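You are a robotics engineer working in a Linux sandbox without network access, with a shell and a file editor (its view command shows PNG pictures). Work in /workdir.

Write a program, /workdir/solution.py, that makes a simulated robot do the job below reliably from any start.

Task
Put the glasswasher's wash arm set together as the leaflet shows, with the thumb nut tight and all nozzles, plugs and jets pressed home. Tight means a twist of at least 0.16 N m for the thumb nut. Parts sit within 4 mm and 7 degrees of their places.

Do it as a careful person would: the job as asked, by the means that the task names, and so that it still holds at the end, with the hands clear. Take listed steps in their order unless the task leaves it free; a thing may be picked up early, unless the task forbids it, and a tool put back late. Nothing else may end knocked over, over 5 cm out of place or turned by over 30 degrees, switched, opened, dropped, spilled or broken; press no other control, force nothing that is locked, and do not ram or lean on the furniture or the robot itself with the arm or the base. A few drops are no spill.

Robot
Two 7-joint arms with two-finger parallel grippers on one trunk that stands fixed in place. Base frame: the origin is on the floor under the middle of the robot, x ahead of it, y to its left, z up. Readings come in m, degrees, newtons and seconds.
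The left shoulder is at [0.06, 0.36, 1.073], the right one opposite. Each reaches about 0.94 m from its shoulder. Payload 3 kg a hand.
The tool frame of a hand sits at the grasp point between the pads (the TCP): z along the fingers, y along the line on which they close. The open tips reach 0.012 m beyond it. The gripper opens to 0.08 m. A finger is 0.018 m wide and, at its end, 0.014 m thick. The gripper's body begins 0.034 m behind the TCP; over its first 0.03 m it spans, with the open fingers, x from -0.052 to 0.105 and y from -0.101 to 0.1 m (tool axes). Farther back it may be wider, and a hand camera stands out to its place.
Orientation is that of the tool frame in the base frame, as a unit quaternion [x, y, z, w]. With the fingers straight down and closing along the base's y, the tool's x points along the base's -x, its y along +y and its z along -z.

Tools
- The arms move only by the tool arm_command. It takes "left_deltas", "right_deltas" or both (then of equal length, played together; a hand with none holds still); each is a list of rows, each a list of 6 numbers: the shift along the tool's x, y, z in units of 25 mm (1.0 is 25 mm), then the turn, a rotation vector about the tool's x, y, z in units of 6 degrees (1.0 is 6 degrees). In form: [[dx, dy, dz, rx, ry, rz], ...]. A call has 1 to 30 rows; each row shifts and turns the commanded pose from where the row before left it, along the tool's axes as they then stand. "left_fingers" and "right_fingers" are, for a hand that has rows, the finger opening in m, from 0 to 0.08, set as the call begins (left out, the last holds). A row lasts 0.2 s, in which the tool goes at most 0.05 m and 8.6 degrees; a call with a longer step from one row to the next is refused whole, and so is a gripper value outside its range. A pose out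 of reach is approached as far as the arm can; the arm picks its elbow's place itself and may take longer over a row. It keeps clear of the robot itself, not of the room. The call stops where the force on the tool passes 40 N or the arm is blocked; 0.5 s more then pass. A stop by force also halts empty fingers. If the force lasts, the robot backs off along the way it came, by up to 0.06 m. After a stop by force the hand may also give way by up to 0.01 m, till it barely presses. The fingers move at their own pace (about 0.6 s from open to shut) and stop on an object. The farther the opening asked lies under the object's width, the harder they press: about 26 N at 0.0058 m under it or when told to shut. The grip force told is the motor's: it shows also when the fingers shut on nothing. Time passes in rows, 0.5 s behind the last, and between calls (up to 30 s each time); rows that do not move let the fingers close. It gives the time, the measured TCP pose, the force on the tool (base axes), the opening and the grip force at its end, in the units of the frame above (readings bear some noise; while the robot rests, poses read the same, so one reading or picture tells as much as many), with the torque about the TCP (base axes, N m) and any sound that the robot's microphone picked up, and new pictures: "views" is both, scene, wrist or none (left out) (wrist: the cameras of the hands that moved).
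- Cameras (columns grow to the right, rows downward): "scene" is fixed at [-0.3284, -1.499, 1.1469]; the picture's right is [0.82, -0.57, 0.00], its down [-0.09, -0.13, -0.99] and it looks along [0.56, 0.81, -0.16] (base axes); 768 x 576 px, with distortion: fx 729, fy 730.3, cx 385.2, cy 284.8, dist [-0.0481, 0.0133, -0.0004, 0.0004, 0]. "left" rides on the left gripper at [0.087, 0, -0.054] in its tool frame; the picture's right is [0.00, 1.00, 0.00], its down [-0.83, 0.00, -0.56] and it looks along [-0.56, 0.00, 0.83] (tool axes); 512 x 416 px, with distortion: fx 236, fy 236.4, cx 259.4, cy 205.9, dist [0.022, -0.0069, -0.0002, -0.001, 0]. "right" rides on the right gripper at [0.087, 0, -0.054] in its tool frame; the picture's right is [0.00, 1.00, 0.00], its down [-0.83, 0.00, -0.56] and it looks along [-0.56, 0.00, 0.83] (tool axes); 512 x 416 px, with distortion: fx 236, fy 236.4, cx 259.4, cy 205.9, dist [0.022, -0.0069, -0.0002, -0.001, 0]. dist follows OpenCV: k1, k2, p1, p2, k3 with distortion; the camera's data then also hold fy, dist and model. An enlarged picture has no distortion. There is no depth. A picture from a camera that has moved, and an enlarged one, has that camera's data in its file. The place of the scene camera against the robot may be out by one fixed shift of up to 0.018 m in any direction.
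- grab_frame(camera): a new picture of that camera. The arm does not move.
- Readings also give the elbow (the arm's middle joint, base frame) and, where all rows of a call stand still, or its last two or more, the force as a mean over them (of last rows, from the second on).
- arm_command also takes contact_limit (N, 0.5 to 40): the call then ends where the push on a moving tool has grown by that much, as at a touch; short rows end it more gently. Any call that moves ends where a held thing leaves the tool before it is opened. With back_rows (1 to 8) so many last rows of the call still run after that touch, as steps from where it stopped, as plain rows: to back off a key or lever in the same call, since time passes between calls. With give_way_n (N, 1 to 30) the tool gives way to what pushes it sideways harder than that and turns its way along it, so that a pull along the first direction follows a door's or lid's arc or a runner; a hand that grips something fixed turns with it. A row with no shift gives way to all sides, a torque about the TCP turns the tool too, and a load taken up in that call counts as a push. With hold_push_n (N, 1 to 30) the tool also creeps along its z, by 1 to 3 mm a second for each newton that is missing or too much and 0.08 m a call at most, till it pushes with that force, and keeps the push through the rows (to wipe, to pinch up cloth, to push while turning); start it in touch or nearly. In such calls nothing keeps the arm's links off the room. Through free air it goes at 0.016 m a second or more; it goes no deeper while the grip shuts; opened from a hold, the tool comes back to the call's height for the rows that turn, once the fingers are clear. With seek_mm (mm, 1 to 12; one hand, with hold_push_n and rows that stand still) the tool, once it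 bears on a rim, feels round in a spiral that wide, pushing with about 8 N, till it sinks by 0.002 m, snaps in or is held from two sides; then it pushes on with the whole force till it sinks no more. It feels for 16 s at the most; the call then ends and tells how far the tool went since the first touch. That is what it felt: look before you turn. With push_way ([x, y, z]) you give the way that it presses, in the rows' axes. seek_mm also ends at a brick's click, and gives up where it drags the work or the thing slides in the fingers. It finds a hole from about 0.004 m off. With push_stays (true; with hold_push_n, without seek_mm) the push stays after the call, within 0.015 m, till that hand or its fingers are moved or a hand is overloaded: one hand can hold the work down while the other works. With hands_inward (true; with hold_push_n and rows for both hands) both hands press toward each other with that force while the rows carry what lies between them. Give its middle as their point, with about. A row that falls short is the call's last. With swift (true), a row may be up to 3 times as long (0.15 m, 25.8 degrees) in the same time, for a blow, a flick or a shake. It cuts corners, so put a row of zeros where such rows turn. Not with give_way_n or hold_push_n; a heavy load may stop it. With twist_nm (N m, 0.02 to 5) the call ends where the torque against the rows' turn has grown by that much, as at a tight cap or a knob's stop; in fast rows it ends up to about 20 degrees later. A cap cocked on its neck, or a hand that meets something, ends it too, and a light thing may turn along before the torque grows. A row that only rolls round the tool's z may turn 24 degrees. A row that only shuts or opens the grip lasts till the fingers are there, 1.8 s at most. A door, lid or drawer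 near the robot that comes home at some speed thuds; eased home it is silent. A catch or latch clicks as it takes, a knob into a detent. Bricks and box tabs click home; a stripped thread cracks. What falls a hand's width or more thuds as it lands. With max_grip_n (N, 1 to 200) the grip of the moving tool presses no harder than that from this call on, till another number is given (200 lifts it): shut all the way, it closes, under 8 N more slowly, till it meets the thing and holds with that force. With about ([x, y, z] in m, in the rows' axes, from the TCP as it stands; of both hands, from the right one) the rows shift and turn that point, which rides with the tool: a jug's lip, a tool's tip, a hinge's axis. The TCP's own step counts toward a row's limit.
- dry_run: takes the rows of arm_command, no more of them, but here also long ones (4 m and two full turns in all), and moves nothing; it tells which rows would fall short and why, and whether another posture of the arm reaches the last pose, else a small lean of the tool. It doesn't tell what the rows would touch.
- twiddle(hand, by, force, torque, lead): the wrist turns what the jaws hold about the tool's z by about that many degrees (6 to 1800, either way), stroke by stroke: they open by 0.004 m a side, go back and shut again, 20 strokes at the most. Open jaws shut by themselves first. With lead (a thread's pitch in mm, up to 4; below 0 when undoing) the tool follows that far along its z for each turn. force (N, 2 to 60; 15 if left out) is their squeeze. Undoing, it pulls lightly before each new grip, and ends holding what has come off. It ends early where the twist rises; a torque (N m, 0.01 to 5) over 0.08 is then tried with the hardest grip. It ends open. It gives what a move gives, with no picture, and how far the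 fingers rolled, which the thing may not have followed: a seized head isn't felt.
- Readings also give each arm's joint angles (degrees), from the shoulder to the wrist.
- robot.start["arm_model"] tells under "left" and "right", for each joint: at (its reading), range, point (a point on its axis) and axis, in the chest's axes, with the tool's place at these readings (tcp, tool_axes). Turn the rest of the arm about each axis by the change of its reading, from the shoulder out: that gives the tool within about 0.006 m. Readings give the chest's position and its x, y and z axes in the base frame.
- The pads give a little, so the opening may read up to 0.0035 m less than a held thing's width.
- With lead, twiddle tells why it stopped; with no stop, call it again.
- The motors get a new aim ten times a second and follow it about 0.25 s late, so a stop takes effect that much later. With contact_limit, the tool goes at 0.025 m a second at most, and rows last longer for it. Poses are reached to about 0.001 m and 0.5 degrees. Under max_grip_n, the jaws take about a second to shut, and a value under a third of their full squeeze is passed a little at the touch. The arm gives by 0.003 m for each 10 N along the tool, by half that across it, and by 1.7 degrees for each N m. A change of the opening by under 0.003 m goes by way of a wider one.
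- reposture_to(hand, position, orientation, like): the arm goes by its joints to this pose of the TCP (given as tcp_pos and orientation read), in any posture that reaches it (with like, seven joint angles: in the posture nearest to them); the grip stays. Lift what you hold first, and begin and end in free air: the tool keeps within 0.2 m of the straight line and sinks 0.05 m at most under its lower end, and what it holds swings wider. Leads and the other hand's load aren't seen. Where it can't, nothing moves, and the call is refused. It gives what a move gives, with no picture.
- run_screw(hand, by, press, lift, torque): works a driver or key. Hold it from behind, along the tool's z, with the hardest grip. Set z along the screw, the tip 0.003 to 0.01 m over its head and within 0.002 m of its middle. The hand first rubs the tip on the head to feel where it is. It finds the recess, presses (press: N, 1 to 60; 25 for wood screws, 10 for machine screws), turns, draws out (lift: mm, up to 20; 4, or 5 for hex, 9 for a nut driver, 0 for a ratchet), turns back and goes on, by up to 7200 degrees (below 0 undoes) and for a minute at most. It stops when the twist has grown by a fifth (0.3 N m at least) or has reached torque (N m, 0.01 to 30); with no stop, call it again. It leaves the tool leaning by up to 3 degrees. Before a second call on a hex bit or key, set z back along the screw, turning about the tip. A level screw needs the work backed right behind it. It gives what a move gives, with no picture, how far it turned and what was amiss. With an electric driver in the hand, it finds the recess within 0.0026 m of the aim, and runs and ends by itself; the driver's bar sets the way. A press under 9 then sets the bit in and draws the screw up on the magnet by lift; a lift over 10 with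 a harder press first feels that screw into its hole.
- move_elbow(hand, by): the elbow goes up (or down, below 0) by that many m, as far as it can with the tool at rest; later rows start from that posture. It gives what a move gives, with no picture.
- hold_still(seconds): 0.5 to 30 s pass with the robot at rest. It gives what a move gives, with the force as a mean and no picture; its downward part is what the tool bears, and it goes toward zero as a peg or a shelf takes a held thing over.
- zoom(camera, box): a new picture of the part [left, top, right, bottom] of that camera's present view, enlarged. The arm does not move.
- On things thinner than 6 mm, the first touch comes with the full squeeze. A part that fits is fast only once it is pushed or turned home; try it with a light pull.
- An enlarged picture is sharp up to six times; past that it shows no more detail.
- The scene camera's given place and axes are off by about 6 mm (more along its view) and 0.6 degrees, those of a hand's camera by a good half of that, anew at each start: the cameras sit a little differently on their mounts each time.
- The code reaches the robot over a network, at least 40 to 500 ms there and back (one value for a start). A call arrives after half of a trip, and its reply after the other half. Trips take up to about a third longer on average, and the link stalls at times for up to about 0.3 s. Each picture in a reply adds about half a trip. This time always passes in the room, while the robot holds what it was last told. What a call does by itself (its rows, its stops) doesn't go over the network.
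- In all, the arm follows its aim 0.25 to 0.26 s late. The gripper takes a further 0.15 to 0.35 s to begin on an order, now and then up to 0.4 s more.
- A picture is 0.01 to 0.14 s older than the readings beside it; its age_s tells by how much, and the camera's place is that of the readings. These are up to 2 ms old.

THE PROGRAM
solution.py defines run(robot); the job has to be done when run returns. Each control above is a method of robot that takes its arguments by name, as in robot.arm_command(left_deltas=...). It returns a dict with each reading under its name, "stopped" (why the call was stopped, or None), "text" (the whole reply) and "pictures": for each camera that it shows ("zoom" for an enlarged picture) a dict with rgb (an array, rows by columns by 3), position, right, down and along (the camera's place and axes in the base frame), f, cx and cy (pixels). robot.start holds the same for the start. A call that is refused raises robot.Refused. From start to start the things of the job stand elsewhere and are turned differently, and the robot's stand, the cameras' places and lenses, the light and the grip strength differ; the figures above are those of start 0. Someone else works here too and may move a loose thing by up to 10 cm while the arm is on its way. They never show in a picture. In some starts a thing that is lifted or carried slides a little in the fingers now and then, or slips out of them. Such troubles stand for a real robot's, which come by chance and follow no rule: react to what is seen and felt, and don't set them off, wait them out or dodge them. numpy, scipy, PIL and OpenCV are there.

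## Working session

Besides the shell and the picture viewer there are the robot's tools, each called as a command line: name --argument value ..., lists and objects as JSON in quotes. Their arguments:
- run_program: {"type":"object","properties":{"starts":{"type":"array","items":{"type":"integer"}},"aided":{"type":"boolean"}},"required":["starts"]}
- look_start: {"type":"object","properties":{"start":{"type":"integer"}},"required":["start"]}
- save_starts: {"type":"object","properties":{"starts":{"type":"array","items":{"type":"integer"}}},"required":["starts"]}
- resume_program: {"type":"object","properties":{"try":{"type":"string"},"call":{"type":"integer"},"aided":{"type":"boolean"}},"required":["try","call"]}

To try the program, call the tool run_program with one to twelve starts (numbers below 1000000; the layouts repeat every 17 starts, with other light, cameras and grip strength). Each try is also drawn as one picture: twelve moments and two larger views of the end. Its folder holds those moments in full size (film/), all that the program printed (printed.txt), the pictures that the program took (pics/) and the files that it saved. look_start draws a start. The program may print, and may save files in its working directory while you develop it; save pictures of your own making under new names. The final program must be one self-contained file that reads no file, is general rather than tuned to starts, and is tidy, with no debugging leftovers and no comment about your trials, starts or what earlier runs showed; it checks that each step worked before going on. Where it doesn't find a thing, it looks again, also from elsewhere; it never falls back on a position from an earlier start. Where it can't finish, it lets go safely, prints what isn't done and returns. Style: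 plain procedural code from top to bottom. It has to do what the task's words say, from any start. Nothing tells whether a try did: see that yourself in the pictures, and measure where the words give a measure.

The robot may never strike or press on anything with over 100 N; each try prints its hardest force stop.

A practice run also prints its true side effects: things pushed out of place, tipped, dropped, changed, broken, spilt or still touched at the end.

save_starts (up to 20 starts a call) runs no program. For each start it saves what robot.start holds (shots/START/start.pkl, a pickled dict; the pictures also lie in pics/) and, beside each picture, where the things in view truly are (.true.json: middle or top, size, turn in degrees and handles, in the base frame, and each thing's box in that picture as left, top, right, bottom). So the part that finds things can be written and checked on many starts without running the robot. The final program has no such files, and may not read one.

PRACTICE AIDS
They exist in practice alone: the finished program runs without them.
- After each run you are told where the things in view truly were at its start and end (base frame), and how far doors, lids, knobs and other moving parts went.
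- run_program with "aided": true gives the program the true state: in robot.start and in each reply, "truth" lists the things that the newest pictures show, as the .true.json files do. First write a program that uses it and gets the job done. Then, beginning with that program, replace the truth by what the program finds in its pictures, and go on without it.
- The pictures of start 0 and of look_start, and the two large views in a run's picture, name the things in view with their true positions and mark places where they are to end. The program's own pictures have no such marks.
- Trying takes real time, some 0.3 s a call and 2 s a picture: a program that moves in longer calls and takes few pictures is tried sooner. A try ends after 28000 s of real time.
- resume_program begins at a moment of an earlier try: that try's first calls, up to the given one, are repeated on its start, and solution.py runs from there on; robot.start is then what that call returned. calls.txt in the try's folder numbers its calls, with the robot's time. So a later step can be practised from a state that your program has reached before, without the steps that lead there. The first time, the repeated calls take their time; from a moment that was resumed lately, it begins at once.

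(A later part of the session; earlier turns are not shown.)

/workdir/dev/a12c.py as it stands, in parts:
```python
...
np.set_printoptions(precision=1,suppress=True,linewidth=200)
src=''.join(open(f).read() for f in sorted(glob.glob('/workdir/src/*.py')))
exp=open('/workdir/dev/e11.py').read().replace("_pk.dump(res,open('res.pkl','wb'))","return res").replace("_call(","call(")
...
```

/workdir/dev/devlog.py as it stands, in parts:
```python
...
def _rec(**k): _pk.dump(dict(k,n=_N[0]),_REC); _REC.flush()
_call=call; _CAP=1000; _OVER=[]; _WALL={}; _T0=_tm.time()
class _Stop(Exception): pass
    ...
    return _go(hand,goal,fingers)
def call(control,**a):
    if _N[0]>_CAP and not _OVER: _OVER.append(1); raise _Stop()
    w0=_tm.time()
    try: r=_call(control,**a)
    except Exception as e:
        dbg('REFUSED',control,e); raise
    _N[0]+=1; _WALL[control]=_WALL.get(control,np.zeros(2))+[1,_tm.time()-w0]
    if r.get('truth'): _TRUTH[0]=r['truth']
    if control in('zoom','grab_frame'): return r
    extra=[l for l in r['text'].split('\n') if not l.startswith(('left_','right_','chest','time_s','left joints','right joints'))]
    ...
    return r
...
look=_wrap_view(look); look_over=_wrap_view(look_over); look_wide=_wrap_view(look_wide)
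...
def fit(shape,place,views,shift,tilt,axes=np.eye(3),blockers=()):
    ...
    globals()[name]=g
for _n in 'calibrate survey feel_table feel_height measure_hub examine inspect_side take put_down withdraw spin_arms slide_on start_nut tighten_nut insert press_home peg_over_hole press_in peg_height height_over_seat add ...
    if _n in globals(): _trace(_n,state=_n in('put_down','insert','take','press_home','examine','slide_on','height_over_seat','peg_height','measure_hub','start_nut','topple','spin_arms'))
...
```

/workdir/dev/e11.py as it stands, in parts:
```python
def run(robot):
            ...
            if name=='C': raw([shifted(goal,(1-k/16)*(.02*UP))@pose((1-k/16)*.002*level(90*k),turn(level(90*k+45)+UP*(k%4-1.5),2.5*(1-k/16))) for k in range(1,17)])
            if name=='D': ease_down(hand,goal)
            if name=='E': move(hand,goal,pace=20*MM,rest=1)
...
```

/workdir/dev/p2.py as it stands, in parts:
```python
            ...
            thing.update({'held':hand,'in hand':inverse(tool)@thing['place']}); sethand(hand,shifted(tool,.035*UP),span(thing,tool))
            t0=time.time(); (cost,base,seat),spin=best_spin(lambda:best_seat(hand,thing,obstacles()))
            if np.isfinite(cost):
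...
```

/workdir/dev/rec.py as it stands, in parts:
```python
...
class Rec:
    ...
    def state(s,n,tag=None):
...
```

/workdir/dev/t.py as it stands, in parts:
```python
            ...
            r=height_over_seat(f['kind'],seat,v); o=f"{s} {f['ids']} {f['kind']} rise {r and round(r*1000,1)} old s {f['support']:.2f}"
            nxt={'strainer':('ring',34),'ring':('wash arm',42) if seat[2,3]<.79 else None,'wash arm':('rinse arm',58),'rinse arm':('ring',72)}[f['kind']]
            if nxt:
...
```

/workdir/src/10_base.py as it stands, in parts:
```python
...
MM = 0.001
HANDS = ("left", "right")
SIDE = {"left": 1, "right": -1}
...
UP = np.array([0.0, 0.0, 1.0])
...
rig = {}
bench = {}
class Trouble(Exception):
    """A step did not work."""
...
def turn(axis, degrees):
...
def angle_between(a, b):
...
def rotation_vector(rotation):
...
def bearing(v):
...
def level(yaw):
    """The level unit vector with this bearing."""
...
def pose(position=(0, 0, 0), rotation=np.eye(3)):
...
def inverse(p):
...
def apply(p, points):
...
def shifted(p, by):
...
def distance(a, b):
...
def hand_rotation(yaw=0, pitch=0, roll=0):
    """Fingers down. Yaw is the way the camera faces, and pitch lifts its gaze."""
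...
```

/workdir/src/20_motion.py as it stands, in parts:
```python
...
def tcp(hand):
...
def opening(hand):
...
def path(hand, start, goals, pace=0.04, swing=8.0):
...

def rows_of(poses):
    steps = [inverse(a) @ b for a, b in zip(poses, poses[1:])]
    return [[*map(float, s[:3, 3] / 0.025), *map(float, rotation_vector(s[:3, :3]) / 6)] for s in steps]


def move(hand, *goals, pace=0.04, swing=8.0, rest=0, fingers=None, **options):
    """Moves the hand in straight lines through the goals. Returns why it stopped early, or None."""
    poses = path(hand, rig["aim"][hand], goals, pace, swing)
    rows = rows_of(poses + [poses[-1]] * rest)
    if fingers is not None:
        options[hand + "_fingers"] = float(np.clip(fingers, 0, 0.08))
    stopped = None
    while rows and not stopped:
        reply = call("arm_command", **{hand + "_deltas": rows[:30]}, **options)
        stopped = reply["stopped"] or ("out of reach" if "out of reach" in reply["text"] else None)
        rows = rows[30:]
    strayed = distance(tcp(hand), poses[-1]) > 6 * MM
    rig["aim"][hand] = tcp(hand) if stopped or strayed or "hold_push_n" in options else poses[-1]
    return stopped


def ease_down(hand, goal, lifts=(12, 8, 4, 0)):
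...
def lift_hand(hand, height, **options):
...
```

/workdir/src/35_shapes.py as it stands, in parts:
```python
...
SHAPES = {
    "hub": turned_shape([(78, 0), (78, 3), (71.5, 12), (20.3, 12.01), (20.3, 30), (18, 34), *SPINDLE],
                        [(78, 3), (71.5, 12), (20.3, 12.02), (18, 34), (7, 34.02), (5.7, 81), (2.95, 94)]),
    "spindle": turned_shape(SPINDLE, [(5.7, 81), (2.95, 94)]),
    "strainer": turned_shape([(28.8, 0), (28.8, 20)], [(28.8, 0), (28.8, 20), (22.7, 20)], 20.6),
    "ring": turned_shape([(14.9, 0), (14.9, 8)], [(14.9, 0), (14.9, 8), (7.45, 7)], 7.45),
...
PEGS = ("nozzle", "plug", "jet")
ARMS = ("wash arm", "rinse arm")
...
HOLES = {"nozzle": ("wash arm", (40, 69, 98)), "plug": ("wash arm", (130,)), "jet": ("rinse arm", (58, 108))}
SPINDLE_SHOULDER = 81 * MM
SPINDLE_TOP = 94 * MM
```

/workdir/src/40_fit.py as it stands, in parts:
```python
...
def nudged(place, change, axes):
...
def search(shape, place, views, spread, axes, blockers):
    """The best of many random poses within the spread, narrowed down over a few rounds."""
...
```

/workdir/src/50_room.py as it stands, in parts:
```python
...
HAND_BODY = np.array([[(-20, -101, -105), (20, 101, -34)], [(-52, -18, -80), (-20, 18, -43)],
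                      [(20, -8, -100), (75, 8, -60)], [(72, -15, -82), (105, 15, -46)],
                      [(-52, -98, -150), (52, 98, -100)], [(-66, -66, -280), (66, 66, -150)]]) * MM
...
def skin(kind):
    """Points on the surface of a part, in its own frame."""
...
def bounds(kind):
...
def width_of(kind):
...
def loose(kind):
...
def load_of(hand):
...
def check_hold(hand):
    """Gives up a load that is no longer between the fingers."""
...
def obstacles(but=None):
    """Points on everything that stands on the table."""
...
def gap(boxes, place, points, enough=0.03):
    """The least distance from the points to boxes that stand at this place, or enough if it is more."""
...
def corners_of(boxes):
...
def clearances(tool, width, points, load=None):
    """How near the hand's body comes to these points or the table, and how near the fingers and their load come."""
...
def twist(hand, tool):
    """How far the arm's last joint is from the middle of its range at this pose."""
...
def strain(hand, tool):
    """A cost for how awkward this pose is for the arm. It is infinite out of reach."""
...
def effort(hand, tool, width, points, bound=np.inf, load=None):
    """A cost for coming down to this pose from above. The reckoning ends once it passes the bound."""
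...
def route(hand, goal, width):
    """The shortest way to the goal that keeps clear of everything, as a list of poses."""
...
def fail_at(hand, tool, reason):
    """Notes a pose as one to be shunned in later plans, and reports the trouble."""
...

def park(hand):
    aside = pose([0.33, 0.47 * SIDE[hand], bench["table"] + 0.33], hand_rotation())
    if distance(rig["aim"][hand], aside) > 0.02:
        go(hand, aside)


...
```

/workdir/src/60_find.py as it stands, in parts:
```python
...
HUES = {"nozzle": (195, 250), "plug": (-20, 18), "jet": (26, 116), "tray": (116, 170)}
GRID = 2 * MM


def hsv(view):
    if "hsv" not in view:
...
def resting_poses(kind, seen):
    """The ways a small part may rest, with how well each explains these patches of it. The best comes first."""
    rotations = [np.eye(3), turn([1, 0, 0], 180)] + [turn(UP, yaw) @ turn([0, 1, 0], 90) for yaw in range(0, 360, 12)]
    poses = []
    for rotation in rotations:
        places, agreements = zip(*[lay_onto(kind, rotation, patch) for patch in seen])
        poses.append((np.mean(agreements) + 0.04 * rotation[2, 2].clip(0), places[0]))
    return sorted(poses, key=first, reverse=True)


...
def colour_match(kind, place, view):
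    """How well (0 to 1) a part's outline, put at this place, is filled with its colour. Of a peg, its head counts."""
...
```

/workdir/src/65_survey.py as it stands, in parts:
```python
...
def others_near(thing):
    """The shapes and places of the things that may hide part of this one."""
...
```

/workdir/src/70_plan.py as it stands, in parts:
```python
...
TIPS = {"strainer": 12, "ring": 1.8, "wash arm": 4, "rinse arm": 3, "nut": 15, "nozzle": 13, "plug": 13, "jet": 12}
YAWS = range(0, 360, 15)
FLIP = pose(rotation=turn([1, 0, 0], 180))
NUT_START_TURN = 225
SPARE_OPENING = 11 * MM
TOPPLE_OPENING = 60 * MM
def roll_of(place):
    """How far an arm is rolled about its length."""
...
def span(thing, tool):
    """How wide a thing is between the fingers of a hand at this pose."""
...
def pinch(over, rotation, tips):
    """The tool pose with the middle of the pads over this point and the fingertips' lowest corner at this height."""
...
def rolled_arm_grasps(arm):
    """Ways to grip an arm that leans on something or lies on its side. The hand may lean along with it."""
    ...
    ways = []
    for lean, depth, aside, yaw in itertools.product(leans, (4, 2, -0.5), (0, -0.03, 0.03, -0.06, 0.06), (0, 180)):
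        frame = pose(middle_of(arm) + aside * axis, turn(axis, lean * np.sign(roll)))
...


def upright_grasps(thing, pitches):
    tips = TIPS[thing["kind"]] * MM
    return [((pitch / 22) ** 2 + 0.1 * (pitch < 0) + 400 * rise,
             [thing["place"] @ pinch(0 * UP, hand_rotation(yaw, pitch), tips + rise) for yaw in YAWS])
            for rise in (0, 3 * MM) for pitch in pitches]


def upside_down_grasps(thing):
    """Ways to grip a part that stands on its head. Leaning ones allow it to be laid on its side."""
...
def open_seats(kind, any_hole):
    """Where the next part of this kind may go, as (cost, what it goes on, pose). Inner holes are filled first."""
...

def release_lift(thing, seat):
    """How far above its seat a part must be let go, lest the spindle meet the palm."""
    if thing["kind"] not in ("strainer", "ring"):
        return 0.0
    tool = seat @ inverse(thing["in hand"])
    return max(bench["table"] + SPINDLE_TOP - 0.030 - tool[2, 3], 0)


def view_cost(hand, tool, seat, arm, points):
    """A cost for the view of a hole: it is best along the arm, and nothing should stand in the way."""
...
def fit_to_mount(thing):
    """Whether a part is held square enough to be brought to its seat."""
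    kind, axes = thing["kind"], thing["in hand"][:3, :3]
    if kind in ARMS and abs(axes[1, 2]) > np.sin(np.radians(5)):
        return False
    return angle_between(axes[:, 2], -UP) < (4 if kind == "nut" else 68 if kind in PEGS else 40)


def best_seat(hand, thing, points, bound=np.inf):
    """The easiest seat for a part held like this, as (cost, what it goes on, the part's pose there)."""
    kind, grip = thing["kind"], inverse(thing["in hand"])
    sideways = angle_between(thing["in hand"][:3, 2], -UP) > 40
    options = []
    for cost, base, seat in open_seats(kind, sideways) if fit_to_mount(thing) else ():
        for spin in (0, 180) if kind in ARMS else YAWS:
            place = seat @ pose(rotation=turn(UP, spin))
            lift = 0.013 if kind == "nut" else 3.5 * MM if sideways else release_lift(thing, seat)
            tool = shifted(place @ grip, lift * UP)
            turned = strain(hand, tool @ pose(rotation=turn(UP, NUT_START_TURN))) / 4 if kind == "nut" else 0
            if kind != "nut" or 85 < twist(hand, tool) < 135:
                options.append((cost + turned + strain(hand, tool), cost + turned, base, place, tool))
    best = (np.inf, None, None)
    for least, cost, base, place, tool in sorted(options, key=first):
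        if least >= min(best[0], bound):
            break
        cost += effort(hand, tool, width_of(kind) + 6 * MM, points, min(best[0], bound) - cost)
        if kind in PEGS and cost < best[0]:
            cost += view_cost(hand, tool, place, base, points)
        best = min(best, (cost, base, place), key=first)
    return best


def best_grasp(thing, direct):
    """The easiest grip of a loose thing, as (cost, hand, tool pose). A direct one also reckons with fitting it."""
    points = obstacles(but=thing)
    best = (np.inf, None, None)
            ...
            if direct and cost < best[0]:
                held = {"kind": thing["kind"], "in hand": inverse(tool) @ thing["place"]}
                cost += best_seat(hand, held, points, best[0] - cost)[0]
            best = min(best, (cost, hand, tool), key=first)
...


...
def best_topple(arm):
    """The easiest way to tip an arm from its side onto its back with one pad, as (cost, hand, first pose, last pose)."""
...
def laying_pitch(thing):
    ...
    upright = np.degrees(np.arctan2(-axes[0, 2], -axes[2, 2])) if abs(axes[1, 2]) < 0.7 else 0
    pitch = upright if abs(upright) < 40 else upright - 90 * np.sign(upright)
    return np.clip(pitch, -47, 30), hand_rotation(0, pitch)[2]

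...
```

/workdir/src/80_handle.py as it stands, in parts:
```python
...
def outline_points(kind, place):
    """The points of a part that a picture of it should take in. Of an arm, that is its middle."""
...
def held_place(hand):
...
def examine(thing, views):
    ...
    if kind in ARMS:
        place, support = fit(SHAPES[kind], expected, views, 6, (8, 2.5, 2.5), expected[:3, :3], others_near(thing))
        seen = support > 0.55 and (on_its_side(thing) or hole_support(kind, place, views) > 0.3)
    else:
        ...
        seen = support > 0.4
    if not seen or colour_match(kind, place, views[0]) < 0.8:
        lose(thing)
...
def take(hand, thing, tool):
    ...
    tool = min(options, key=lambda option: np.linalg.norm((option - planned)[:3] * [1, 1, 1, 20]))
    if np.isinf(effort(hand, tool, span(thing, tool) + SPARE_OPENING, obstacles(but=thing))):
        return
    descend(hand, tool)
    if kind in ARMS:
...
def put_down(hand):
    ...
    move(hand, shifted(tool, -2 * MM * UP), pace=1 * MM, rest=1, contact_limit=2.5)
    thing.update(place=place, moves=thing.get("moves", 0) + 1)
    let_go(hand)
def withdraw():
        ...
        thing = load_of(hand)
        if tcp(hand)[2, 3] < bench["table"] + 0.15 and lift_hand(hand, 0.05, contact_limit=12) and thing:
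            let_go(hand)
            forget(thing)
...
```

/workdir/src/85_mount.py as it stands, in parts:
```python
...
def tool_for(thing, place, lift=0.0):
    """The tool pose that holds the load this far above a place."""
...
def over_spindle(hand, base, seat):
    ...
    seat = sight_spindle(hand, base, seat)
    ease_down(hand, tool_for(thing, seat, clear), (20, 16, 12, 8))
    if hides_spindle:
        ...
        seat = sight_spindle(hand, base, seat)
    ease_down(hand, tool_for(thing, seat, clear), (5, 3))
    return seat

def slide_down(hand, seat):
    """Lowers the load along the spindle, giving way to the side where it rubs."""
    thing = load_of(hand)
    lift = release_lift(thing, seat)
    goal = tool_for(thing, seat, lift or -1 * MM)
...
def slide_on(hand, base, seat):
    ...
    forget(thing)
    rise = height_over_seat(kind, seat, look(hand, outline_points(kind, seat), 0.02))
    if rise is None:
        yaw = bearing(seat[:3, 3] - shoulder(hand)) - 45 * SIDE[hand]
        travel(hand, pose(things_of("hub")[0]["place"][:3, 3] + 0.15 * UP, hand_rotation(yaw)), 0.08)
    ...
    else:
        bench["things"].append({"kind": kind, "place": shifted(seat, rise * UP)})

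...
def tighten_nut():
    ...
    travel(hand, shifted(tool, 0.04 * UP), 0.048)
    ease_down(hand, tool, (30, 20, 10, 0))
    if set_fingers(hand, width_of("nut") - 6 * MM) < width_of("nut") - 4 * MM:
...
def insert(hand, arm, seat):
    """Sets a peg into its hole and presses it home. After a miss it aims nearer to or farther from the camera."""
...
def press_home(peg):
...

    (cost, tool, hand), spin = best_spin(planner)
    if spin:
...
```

```bash
cd /workdir/dev; sed -n 150,173p ../runs/011_start13/log.txt | sed -E 's/T\[[^]]*\]//; s/q\[[^]]*\]//' | cut -c1-170; cat > s13.py <<'E'
from rec import *
R=Rec('011',13); st=R.state(9999,'best_spin')
arm=loose('rinse arm')[0]; print(arm['place'],roll_of(arm['place']),bench['station'][:3,3],apply(inverse(bench['station']),corners_of(bounds('rinse arm')[None])@arm['place'][:3,:3].T+arm['place'][:3,3]))
print(best_topple(arm)[:2]); pts=obstacles(but=arm)
for cost,tools in rolled_arm_grasps(arm)[:40:3]:
    print(round(cost,2),[np.round(np.array(clearances(tools[0],span(arm,tools[0])+w*MM,pts))*1000,1) for w in (11,6)],[round(strain(h,tools[0]),1) for h in HANDS])
ids=[i for i in R.views][-8:]; print([(i,R.views[i]['n']) for i in R.views])
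E
python3 s13.py
```

```text
  #109 t=162.8  n=7 contact_limit=12 | l p[635.3, 70.5, 819.0] F[0.8, 3.0, -1.0]  w31.9 g22.0  stopped in row 3 (left hand): the force on the tool changed by as much as w
  #110 t=164.3  n=2 fingers=0.0429 | l p[634.6, 68.9, 819.0] F[0.7, -0.6, -0.1]  w42.7 g0.0  
  #111 t=166.3  n=7 | l p[634.2, 69.2, 887.9] F[-1.2, 0.3, -0.5]  w42.7 g0.1  
  > height_over_seat wash arm P[605.4, 99.7, 782.2]z[0.0, 0.0, 1.0]y-45.0 v31
   fit height_over_seat wash arm v[31] s=0.90 d[0.7, 0.6, 0.3] r[-0.6, -0.0, 2.5] err[0.1, -0.6, 0.4]
  < height_over_seat 0.0003 0.2s
> add_part rinse arm 1
 > inspect_side <rinse arm [355.6, 282.9, 753.6]>
  #113 t=169.3  n=10 fingers=0.08 | l p[362.9, 281.6, 842.8] F[-1.0, 0.7, -0.3]  w80.1 g0.1  
  #115 t=173.9  n=19 fingers=0.08 | l p[360.9, 281.0, 844.6] F[0.2, -0.4, -0.1]  w80.1 g0.0  
  fit inspect_side rinse arm v[32, 33] s=0.85 d[0.5, 0.5, -0.0] r[0.6, -0.7, -0.1] err[-0.0, -0.7, 1.6]
  fit inspect_side rinse arm v[32, 33] s=0.89 d[0.5, 0.4, 0.2] r[0.6, -0.6, -0.1] err[-0.0, -0.7, 1.6]
  fit inspect_side rinse arm v[32, 33] s=0.57 d[1.2, 0.2, -0.8] r[0.3, -6.6, 0.1] err[-0.0, -1.0, 2.2]
  fit inspect_side rinse arm v[32, 33] s=0.65 d[-1.1, 1.2, -2.4] r[0.6, 0.5, -0.1] err[-1.6, 0.1, 0.2]
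 < best_spin ((inf, None, None), 0) 0.0s
 < best_spin ((4.7144, left, P[362.4, 223.3, 760.7]z[0.0, 0.0, -1.0]y89.5), 0) 0.1s
 > take left <rinse arm [370.0, 283.3, 752.7]> P[362.4, 223.3, 760.7]z[0.0, 0.0, -1.0]y89.5
  #117 t=177.7  n=10 fingers=0.0252 | l p[362.4, 221.6, 816.9] F[0.4, 0.0, 0.0]  w25.5 g0.0  
  > examine <rinse arm [370.0, 283.3, 752.7]> (v34)
   fit examine rinse arm v[34] s=0.95 d[0.4, 0.0, -4.2] r[0.1, -1.2, 0.0] err[0.3, -0.7, -2.7]
  < examine True 0.2s
 < best_spin ((inf, None, None), 0) 0.0s
 < best_spin ((inf, None, None), 0) 0.6s
 !! TROUBLE add_part the rinse arm cannot be gripped where it is
[[ 0.009  0.031 -0.999  0.37 ]
 [ 1.     0.001  0.009  0.283]
 [ 0.001 -1.    -0.031  0.748]
 [ 0.     0.     0.     1.   ]] -91.76484567032749 [0.554 0.049 0.74 ] [[-0.186  0.111  0.019]
 [-0.2    0.111  0.018]
 [-0.185  0.111 -0.003]
 [-0.199  0.111 -0.003]
 [-0.185  0.355  0.019]
 [-0.199  0.355  0.019]
 [-0.185  0.355 -0.002]
 [-0.199  0.355 -0.003]]
(inf, None)
0.02 [array([30. , -0.1]), array([30. ,  2.4])] [np.float64(1.4), np.float64(3.4)]
0.3 [array([30. ,  0.2]), array([30. ,  2.7])] [np.float64(0.0), inf]
0.6 [array([28.2,  0.4]), array([28.2,  2.9])] [inf, np.float64(1.5)]
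0.62 [array([30. , -0.5]), array([30.,  2.])] [np.float64(0.0), inf]
0.8 [array([30. ,  0.2]), array([30. ,  2.7])] [inf, np.float64(2.4)]
0.8 [array([30. , -0.3]), array([30. ,  2.2])] [np.float64(0.0), inf]
1.1 [array([30. , -0.5]), array([30.,  2.])] [np.float64(1.0), np.float64(6.4)]
2.53 [array([30. , -0.1]), array([30. ,  2.4])] [np.float64(0.0), inf]
2.83 [array([30. , -0.3]), array([30. ,  2.2])] [np.float64(1.2), np.float64(4.6)]
3.13 [array([28.2,  0.4]), array([28.2,  2.9])] [np.float64(0.0), inf]
[(1, 4), (2, 5), (3, 6), (4, 9), (5, 10), (6, 11), (7, 17), (8, 22), (9, 27), (10, 32), (11, 40), (12, 42), (13, 44), (14, 49), (15, 52), (16, 53), (17, 58), (18, 64), (19, 66), (20, 71), (21, 74), (22, 75), (23, 80), (24, 86), (25, 88), (26, 92), (27, 94), (28, 97), (29, 98), (30, 103), (31, 112), (32, 114), (33, 116), (34, 118), (35, 125), (36, 130), (37, 135), (38, 140), (39, 144), (40, 146), (41, 152), (42, 157), (43, 162), (44, 167), (45, 171), (46, 173), (47, 179), (48, 184), (49, 189), (50, 194), (51, 198), (52, 200), (53, 206), (54, 211), (55, 216), (56, 221), (57, 225), (58, 227), (59, 233), (60, 238), (61, 243), (62, 248), (63, 252), (64, 254), (65, 260), (66, 265), (67, 270), (68, 275), (69, 279), (70, 281)]
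```

```bash
cd /workdir; cp -r src dev/src_run011; cat > dev/ed.py <<'E'
def sub(f,a,b,n=1):
    p='/workdir/src/'+f+'.py' if '/' not in f else f
    import glob
    if '/' not in f: p=glob.glob('/workdir/src/'+f+'*.py')[0]
    s=open(p).read(); assert s.count(a)==n,(f,s.count(a),a); open(p,'w').write(s.replace(a,b))
def fun(f,name,new):
    import glob,re
    p=glob.glob('/workdir/src/'+f+'*.py')[0]; s=open(p).read()
    m=re.search(r'^def '+name+r'\(.*?(?=^\S|\Z)',s,re.S|re.M); assert m,name
    old=m.group(0); tail=old[len(old.rstrip('\n')):]
    open(p,'w').write(s[:m.start()]+(new.strip('\n')+tail if new.strip() else '')+s[m.end():])
E
cat > /tmp/x.py <<'E'
import sys; sys.path.insert(0,'/workdir/dev')
from ed import *
fun('20','rows_of','''
def rows_of(poses):
    """The rows through these poses, and where they end. The robot rounds each row, so the next makes up for that."""
    rows, here = [], poses[0]
    for goal in poses[1:]:
        step = inverse(here) @ goal
        shift, rotation = step[:3, 3].round(4), rotation_vector(step[:3, :3]).round(2)
        rows.append([*map(float, shift / 0.025), *map(float, rotation / 6)])
        here = here @ pose(shift, Rotation.from_rotvec(rotation, degrees=True).as_matrix())
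    return rows, here
''')
fun('20','move','''
def move(hand, *goals, pace=0.04, swing=8.0, rest=0, fingers=None, **options):
    """Moves the hand in straight lines through the goals. Returns why it stopped early, or None."""
    rows, end = rows_of(path(hand, rig["aim"][hand], goals, pace, swing))
    rows += [[0.0] * 6] * rest
    if fingers is not None:
        options[hand + "_fingers"] = float(np.clip(fingers, 0, 0.08))
    stopped = None
    while rows and not stopped:
        reply = call("arm_command", **{hand + "_deltas": rows[:30]}, **options)
        stopped = reply["stopped"] or ("out of reach" if "out of reach" in reply["text"] else None)
        rows = rows[30:]
    strayed = distance(tcp(hand), end) > 6 * MM
    rig["aim"][hand] = tcp(hand) if stopped or strayed or "hold_push_n" in options else end
    return stopped
''')
fun('20','ease_down','''
def ease_down(hand, goal, lifts):
    """Comes down on the goal in steps (mm above it). Each makes up for part of the error that the last one left."""
    for lift in lifts:
        stopped = move(hand, shifted(goal, lift * MM * UP), rest=1)
        if stopped:
            raise Trouble(f"the {hand} hand was stopped on its way down ({stopped})")
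        aim, here = rig["aim"][hand], tcp(hand)
        error = np.concatenate([(here - aim)[:3, 3], rotation_vector(here[:3, :3] @ aim[:3, :3].T)])
        rig["aim"][hand] = nudged(aim, error * (0.5 if lift > 10 else 0.25), np.eye(3))
''')
fun('50','go','''
def parking_pose(hand):
    return pose([0.33, 0.47 * SIDE[hand], bench["table"] + 0.33], hand_rotation())


def unwind(hand):
    """Gives the arm a plain posture again, well away from the bench."""
    aside = parking_pose(hand)
    move(hand, *route(hand, aside, opening(hand)), rest=1)
    call("reposture_to", hand=hand, position=[float(v) for v in aside[:3, 3]], orientation=[0.0, 1.0, 0.0, 0.0],
         like=[0, -36, 0, 150, 0, 65, 0])
    rig["aim"][hand] = tcp(hand)


def go(hand, goal, fingers=None):
    """Takes the hand through free air to the goal."""
    if np.abs(rig["reading"][hand + "_joint angles"][0:3:2]).max() > 110:
        unwind(hand)
    stopped = move(hand, *route(hand, goal, max(opening(hand), fingers or 0)), rest=1, fingers=fingers)
    check_hold(hand)
    if stopped:
        fail_at(hand, goal, f"the {hand} hand was stopped on its way ({stopped})")
''')
fun('50','park','''
def park(hand):
    if distance(rig["aim"][hand], parking_pose(hand)) > 0.02:
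        go(hand, parking_pose(hand))
''')
sub('60','''GRID = 2 * MM
''','''GRID = 2 * MM
# A part on its side lies level or, if it is short enough, also dips onto its foot by so many degrees.
DIPS = {"plug": (0, 25), "nut": (0, 20)}
''')
sub('60','''    rotations = [np.eye(3), turn([1, 0, 0], 180)] + [turn(UP, yaw) @ turn([0, 1, 0], 90) for yaw in range(0, 360, 12)]
''','''    rotations = [np.eye(3), turn([1, 0, 0], 180)]
    rotations += [turn(UP, yaw) @ turn([0, 1, 0], 90 - dip) for yaw in range(0, 360, 12) for dip in DIPS.get(kind, [0])]
''')
sub('60','0.04 * rotation[2, 2].clip(0)','0.04 * (rotation[2, 2] > 0.9)')
sub('70','SPARE_OPENING = 11 * MM','SPARE_OPENING = 9 * MM')
sub('70','(4, 2, -0.5), (0, -0.03','(4, 2, -0.5, -3), (0, -0.03')
fun('70','upright_grasps','''
def upright_grasps(thing, pitches):
    """Ways to grip a part that stands. A lifted gaze costs more, as the camera then sees the part edge-on."""
    tips = TIPS[thing["kind"]] * MM
    return [((pitch / 22) ** 2 + max(pitch, 0) / 8 + 400 * rise,
             [thing["place"] @ pinch(0 * UP, hand_rotation(yaw, pitch), tips + rise) for yaw in YAWS])
            for rise in (0, 3 * MM) for pitch in pitches]
''')
fun('70','release_lift','''
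def release_lift(thing, seat):
    """How far above its seat a part must be let go, lest the spindle meet the palm."""
    spindle = skin("spindle") + [*seat[:2, 3], bench["table"]]
    tool, lift = seat @ inverse(thing["in hand"]), 0.0
    while thing["kind"] in DROP_COSTS and gap(HAND_BODY, shifted(tool, lift * UP), spindle) < 3.5 * MM:
        lift += 2 * MM
    return lift
''')
sub('70','''YAWS = range''','''# The parts that may be let go above their seat, with a cost for each metre that they then have to fall.
DROP_COSTS = {"strainer": 250, "ring": 30}
YAWS = range''')
fun('70','best_seat','''
def best_seat(hand, thing, points, bound=np.inf):
    """The easiest seat for a part held like this, as (cost, what it goes on, the part's pose there)."""
    kind, grip = thing["kind"], inverse(thing["in hand"])
    sideways = angle_between(thing["in hand"][:3, 2], -UP) > 40
    options = []
    for cost, base, seat in open_seats(kind, sideways) if fit_to_mount(thing) else ():
        lift = 0.013 if kind == "nut" else 3.5 * MM if sideways and kind in PEGS else release_lift(thing, seat)
        if kind in DROP_COSTS:
            cost += DROP_COSTS[kind] * lift
            points = points[np.linalg.norm(points[:, :2] - seat[:2, 3], axis=1) > 8 * MM]
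        for spin in (0, 180) if kind in ARMS else YAWS:
            place = seat @ pose(rotation=turn(UP, spin))
            tool = shifted(place @ grip, lift * UP)
            turned = strain(hand, tool @ pose(rotation=turn(UP, NUT_START_TURN))) / 4 if kind == "nut" else 0
            if kind != "nut" or 85 < twist(hand, tool) < 135:
                options.append((cost + turned + strain(hand, tool), cost + turned, base, place, tool))
    best = (np.inf, None, None)
    for least, cost, base, place, tool in sorted(options, key=first):
        if least >= min(best[0], bound):
            break
        cost += effort(hand, tool, width_of(kind) + 6 * MM, points, min(best[0], bound) - cost)
        if kind in PEGS and cost < best[0]:
            cost += view_cost(hand, tool, place, base, points)
        best = min(best, (cost, base, place), key=first)
    return best
''')
sub('70','''    if kind in ARMS and abs(axes[1, 2]) > np.sin(np.radians(5)):
        return False
    return angle_between(axes[:, 2], -UP) < (4 if kind == "nut" else 68 if kind in PEGS else 40)''',
'''    if thing.get("askew") or (kind in ARMS and abs(axes[1, 2]) > np.sin(np.radians(5))):
        return False
    return angle_between(axes[:, 2], -UP) < (4 if kind == "nut" else 68 if kind in PEGS else 50)''')
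sub('70','''    pitch = upright if abs(upright) < 40 else upright - 90 * np.sign(upright)
''','''    pitch = upright if -52 < upright < 34 or thing["kind"] in DROP_COSTS else upright - 90 * np.sign(upright)
''')
sub('70','''                held = {"kind": thing["kind"], "in hand": inverse(tool) @ thing["place"]}
''','''                held = {**thing, "in hand": inverse(tool) @ thing["place"]}
''')
sub('80','''        place, support = fit(SHAPES[kind], expected, views, 6, (8, 2.5, 2.5), expected[:3, :3], others_near(thing))
''','''        shift = (6, 6, 1.5 if thing.get("inspected") else 6)
        axes = turn(UP, bearing(expected[:3, 0]))
        place, support = fit(SHAPES[kind], expected, views, shift, (8, 2.5, 2.5), axes, others_near(thing))
''')
sub('80','''    if not seen or colour_match(kind, place, views[0]) < 0.8:''','''    if not seen or (support < 0.7 and colour_match(kind, place, views[0]) < 0.8):''')
sub('80','''    if np.isinf(effort(hand, tool, span(thing, tool) + SPARE_OPENING, obstacles(but=thing))):
        return
''','''    cramped = np.isinf(effort(hand, tool, span(thing, tool) + SPARE_OPENING, obstacles(but=thing)))
    if cramped and distance(thing["place"], was) > 3 * MM:
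        return
''')
sub('80','''    thing.update(place=place, moves=thing.get("moves", 0) + 1)''','''    thing.update(place=place, moves=thing.get("moves", 0) + 1, askew=False)''')
sub('80','''        if tcp(hand)[2, 3] < bench["table"] + 0.15 and lift_hand(hand, 0.05, contact_limit=12) and thing:
''','''        low = tcp(hand)[2, 3] < bench["table"] + 0.15
        if low and "force" in str(lift_hand(hand, 0.05, contact_limit=12)) and thing:
''')
sub('85','''    ease_down(hand, tool_for(thing, seat, clear), (20, 16, 12, 8))''','''    ease_down(hand, tool_for(thing, seat, clear), (18, 13, 8))''')
sub('85','''    ease_down(hand, tool_for(thing, seat, clear), (5, 3))''','''    ease_down(hand, tool_for(thing, seat, clear), (3,))''')
fun('85','slide_down','''
def twist_past(hand, seat, step):
    """Works the load down past a step of the spindle, twisting it to and fro. Returns its seat as that was felt."""
    thing = load_of(hand)
    for attempt in range(10):
        height = min(held_place(hand)[2, 3], step + 1.5 * MM)
        if height < step - 6 * MM:
            return seat
        if attempt % 3 == 2 and height > step - 2 * MM:
            seat, height = shifted(seat, 1.2 * MM * level(40 * attempt)), step + 1 * MM
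        heights = np.arange(height, step - 8 * MM, -0.6 * MM)
        twists = 7 * np.sin(np.linspace(0, np.pi * (len(heights) // 4), len(heights)))
        tools = [tool_for(thing, seat @ pose(rotation=turn(UP, a)), z - seat[2, 3]) for z, a in zip(heights, twists)]
        if move(hand, *tools, pace=4 * MM, contact_limit=4):
            seat = pose([*held_place(hand)[:2, 3], seat[2, 3]], seat[:3, :3])
        check_hold(hand)
    raise Trouble(f"the {thing['kind']} caught on the spindle")


def slide_down(hand, seat):
    """Lowers the load along the spindle, as far as the hand can go with it."""
    thing = load_of(hand)
    lift = release_lift(thing, seat)
    step = bench["table"] + (BOSS_TOP if thing["kind"] == "strainer" else SPINDLE_SHOULDER)
    if seat[2, 3] + lift < step - 7 * MM:
        seat = twist_past(hand, seat, step)
    for _ in range(4):
        goal = tool_for(thing, seat, lift or -0.5 * MM)
        move(hand, goal, pace=3 * MM, rest=1, contact_limit=8)
        check_hold(hand)
        if tcp(hand)[2, 3] < goal[2, 3] + 3 * MM:
            return
        seat = pose([*held_place(hand)[:2, 3], seat[2, 3]], seat[:3, :3])
''')
sub('35','SPINDLE_SHOULDER = 81 * MM','BOSS_TOP = 34 * MM\nSPINDLE_SHOULDER = 81 * MM')
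fun('85','height_over_seat','''
def height_over_seat(hand, kind, seat):
    """How far above its seat a part sits on the spindle, or None if it is not to be seen there."""
    rises = np.arange(0, bench["table"] + SPINDLE_TOP - seat[2, 3], 6 * MM)
    view = look(hand, [outline_points(kind, shifted(seat, rise * UP)) for rise in rises], 0.012)
    blockers, tilt = others_near({"place": seat}), (2, 2, 8 * (kind in ARMS))
    fits = []
    for rise in rises:
        fits.append(fit(SHAPES[kind], shifted(seat, rise * UP), [view], (1.5, 1.5, 3), tilt, seat[:3, :3], blockers))
        if fits[0][1] > 0.7:
            break
    place, support = max(fits, key=second)
    return (place - seat)[2, 3] if support > 0.5 else None
''')
sub('85','height_over_seat(kind, seat, look(hand, outline_points(kind, seat), 0.02))','height_over_seat(hand, kind, seat)',2)
sub('85','''    if rise is None:
        yaw =''','''    if rise is None or rise > 3.5 * MM:
        yaw =''')
sub('85','''"place": shifted(seat, rise * UP)})''','''"place": shifted(seat, rise * UP), "askew": True})''')
sub('85','''    ease_down(hand, tool, (30, 20, 10, 0))''','''    ease_down(hand, tool, (24, 12, 0))''')
E
python3 /tmp/x.py; python3 - <<'E'
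import re
s=open('/workdir/dev/devlog.py').read()
a=s.index('_go=go'); b=s.index('def call(control')
s=s[:a]+s[b:]
s=s.replace("_CAP=1000","_CAP=1400").replace("height_over_seat add_part topple","height_over_seat add_part topple twist_past unwind")
open('/workdir/dev/devlog.py','w').write(s)
E
cat dev/und.py | head -30; cat dev/p2.py | head -40
```

```text
import ast,builtins,symtable,sys
src=open('/workdir/solution.py').read(); t=symtable.symtable(src,'s','exec')
G={s.get_name() for s in t.get_symbols() if s.is_assigned() or s.is_imported() or s.is_namespace()}|set(dir(builtins))
used=set()
def walk(t):
    for s in t.get_symbols():
        if s.is_global() and s.is_referenced():
            used.add(s.get_name())
            if s.get_name() not in G: print('undefined',s.get_name(),'in',t.get_name(),t.get_lineno())
        elif t.get_type()=='function' and s.is_local() and not s.is_referenced() and s.get_name()!='_' and not any(s.get_name() in c.get_identifiers() for c in t.get_children()): print('unused local',s.get_name(),t.get_name())
    for c in t.get_children(): walk(c)
walk(t)
print('unused',[g for g in G-set(dir(builtins))-used])
print('long',[(i+1,len(l)) for i,l in enumerate(src.split('\n')) if len(l)>120])
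from off import *
def desc(tool,hand):
    z=tool[:3,2]; return f"tw{twist(hand,tool):.0f} lean{angle_between(z,-UP):.0f}"
for s in map(int,sys.argv[1:]):
    b,r=pickle.load(open(f'/workdir/dev/bench{s}.pkl','rb')); bench.clear(); bench.update(b); rig.update(r)
    rig['aim']={h:pose([.33,.47*SIDE[h],1.07],hand_rotation()) for h in HANDS}
    def sethand(h,p,w):
        rig['aim'][h]=p; rig['reading'].update({h+'_tcp_pos':p[:3,3],h+'_orientation':Rotation.from_matrix(p[:3,:3]).as_quat(),h+'_grip_width':w})
    for h in HANDS: sethand(h,rig['aim'][h],.08)
    inv={1:'plug',5:'jet',7:'nozzle'}.get(s)
    if inv: th=things_of(inv)[0]; th['place']=rested(inv,middle_of(th),turn([1,0,0],180))
    print('== start',s,things_of('hub')[0]['place'][:3,3]); T0=time.time()
    for kind in [k for k,_ in STACK]+[k for k in PEGS for _ in range(COUNTS[k])]:
        thing=next_part(kind); o=f'{kind:9s}'; odd=False
        for rnd in range(5):
            t0=time.time()
            if on_its_side(thing):
                c,h,a,e=best_topple(thing); o+=f' | topple {c:.1f} {h}'; odd=True
                if c<8:
                    pl=thing['place']; thing['place']=rested(kind,middle_of(thing)-.018*pl[:3,2],rolled(kind,pl,-roll_of(pl))[:3,:3]); continue
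            for direct in (True,False):
                (cost,hand,tool),spin=best_spin(lambda:best_grasp(thing,direct))
                if cost<(12+6*rnd if direct else np.inf): break
            o+=f" | {attitude(thing['place'])[:3]} {'D' if direct else 'I'} {cost:.1f} {hand} spin{spin} {desc(tool,hand) if tool is not None else ''} {time.time()-t0:.1f}s"
            odd|=cost>5 or spin!=0 or not direct or attitude(thing['place'])!='upright'
            if tool is None: o+=' FAIL'; break
            if spin: w=mounted('wash arm')[0]; put_at(w,w['place']@pose(rotation=turn(UP,spin)))
            thing.update({'held':hand,'in hand':inverse(tool)@thing['place']}); sethand(hand,shifted(tool,.035*UP),span(thing,tool))
            t0=time.time(); (cost,base,seat),spin=best_spin(lambda:best_seat(hand,thing,obstacles()))
            if np.isfinite(cost):
                odd|=spin!=0
                if spin: w=mounted('wash arm')[0]; put_at(w,w['place']@pose(rotation=turn(UP,spin))); cost,base,seat=best_seat(hand,thing,obstacles())
                t1=time.time(); way=route(hand,tool_for(thing,seat,.05),opening(hand))
                o+=f" -> {cost:.1f} spin{spin} {desc(tool_for(thing,seat),hand)} {t1-t0:.1f}s route {time.time()-t1:.1f}s"+(f" yaw{bearing(seat[:3,0]):.0f}" if kind in ARMS else '')
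                thing.update(held=None,on=base,place=seat); break
            tool,place=best_resting_place(hand,thing); o+=f" -> down {desc(tool,hand)} {place[:3,3].round(2)} {time.time()-t0:.1f}s"
            thing.update(held=None,place=place)
        if odd: print(o,flush=True)
    print(f'   total {time.time()-T0:.0f}s',flush=True)
```

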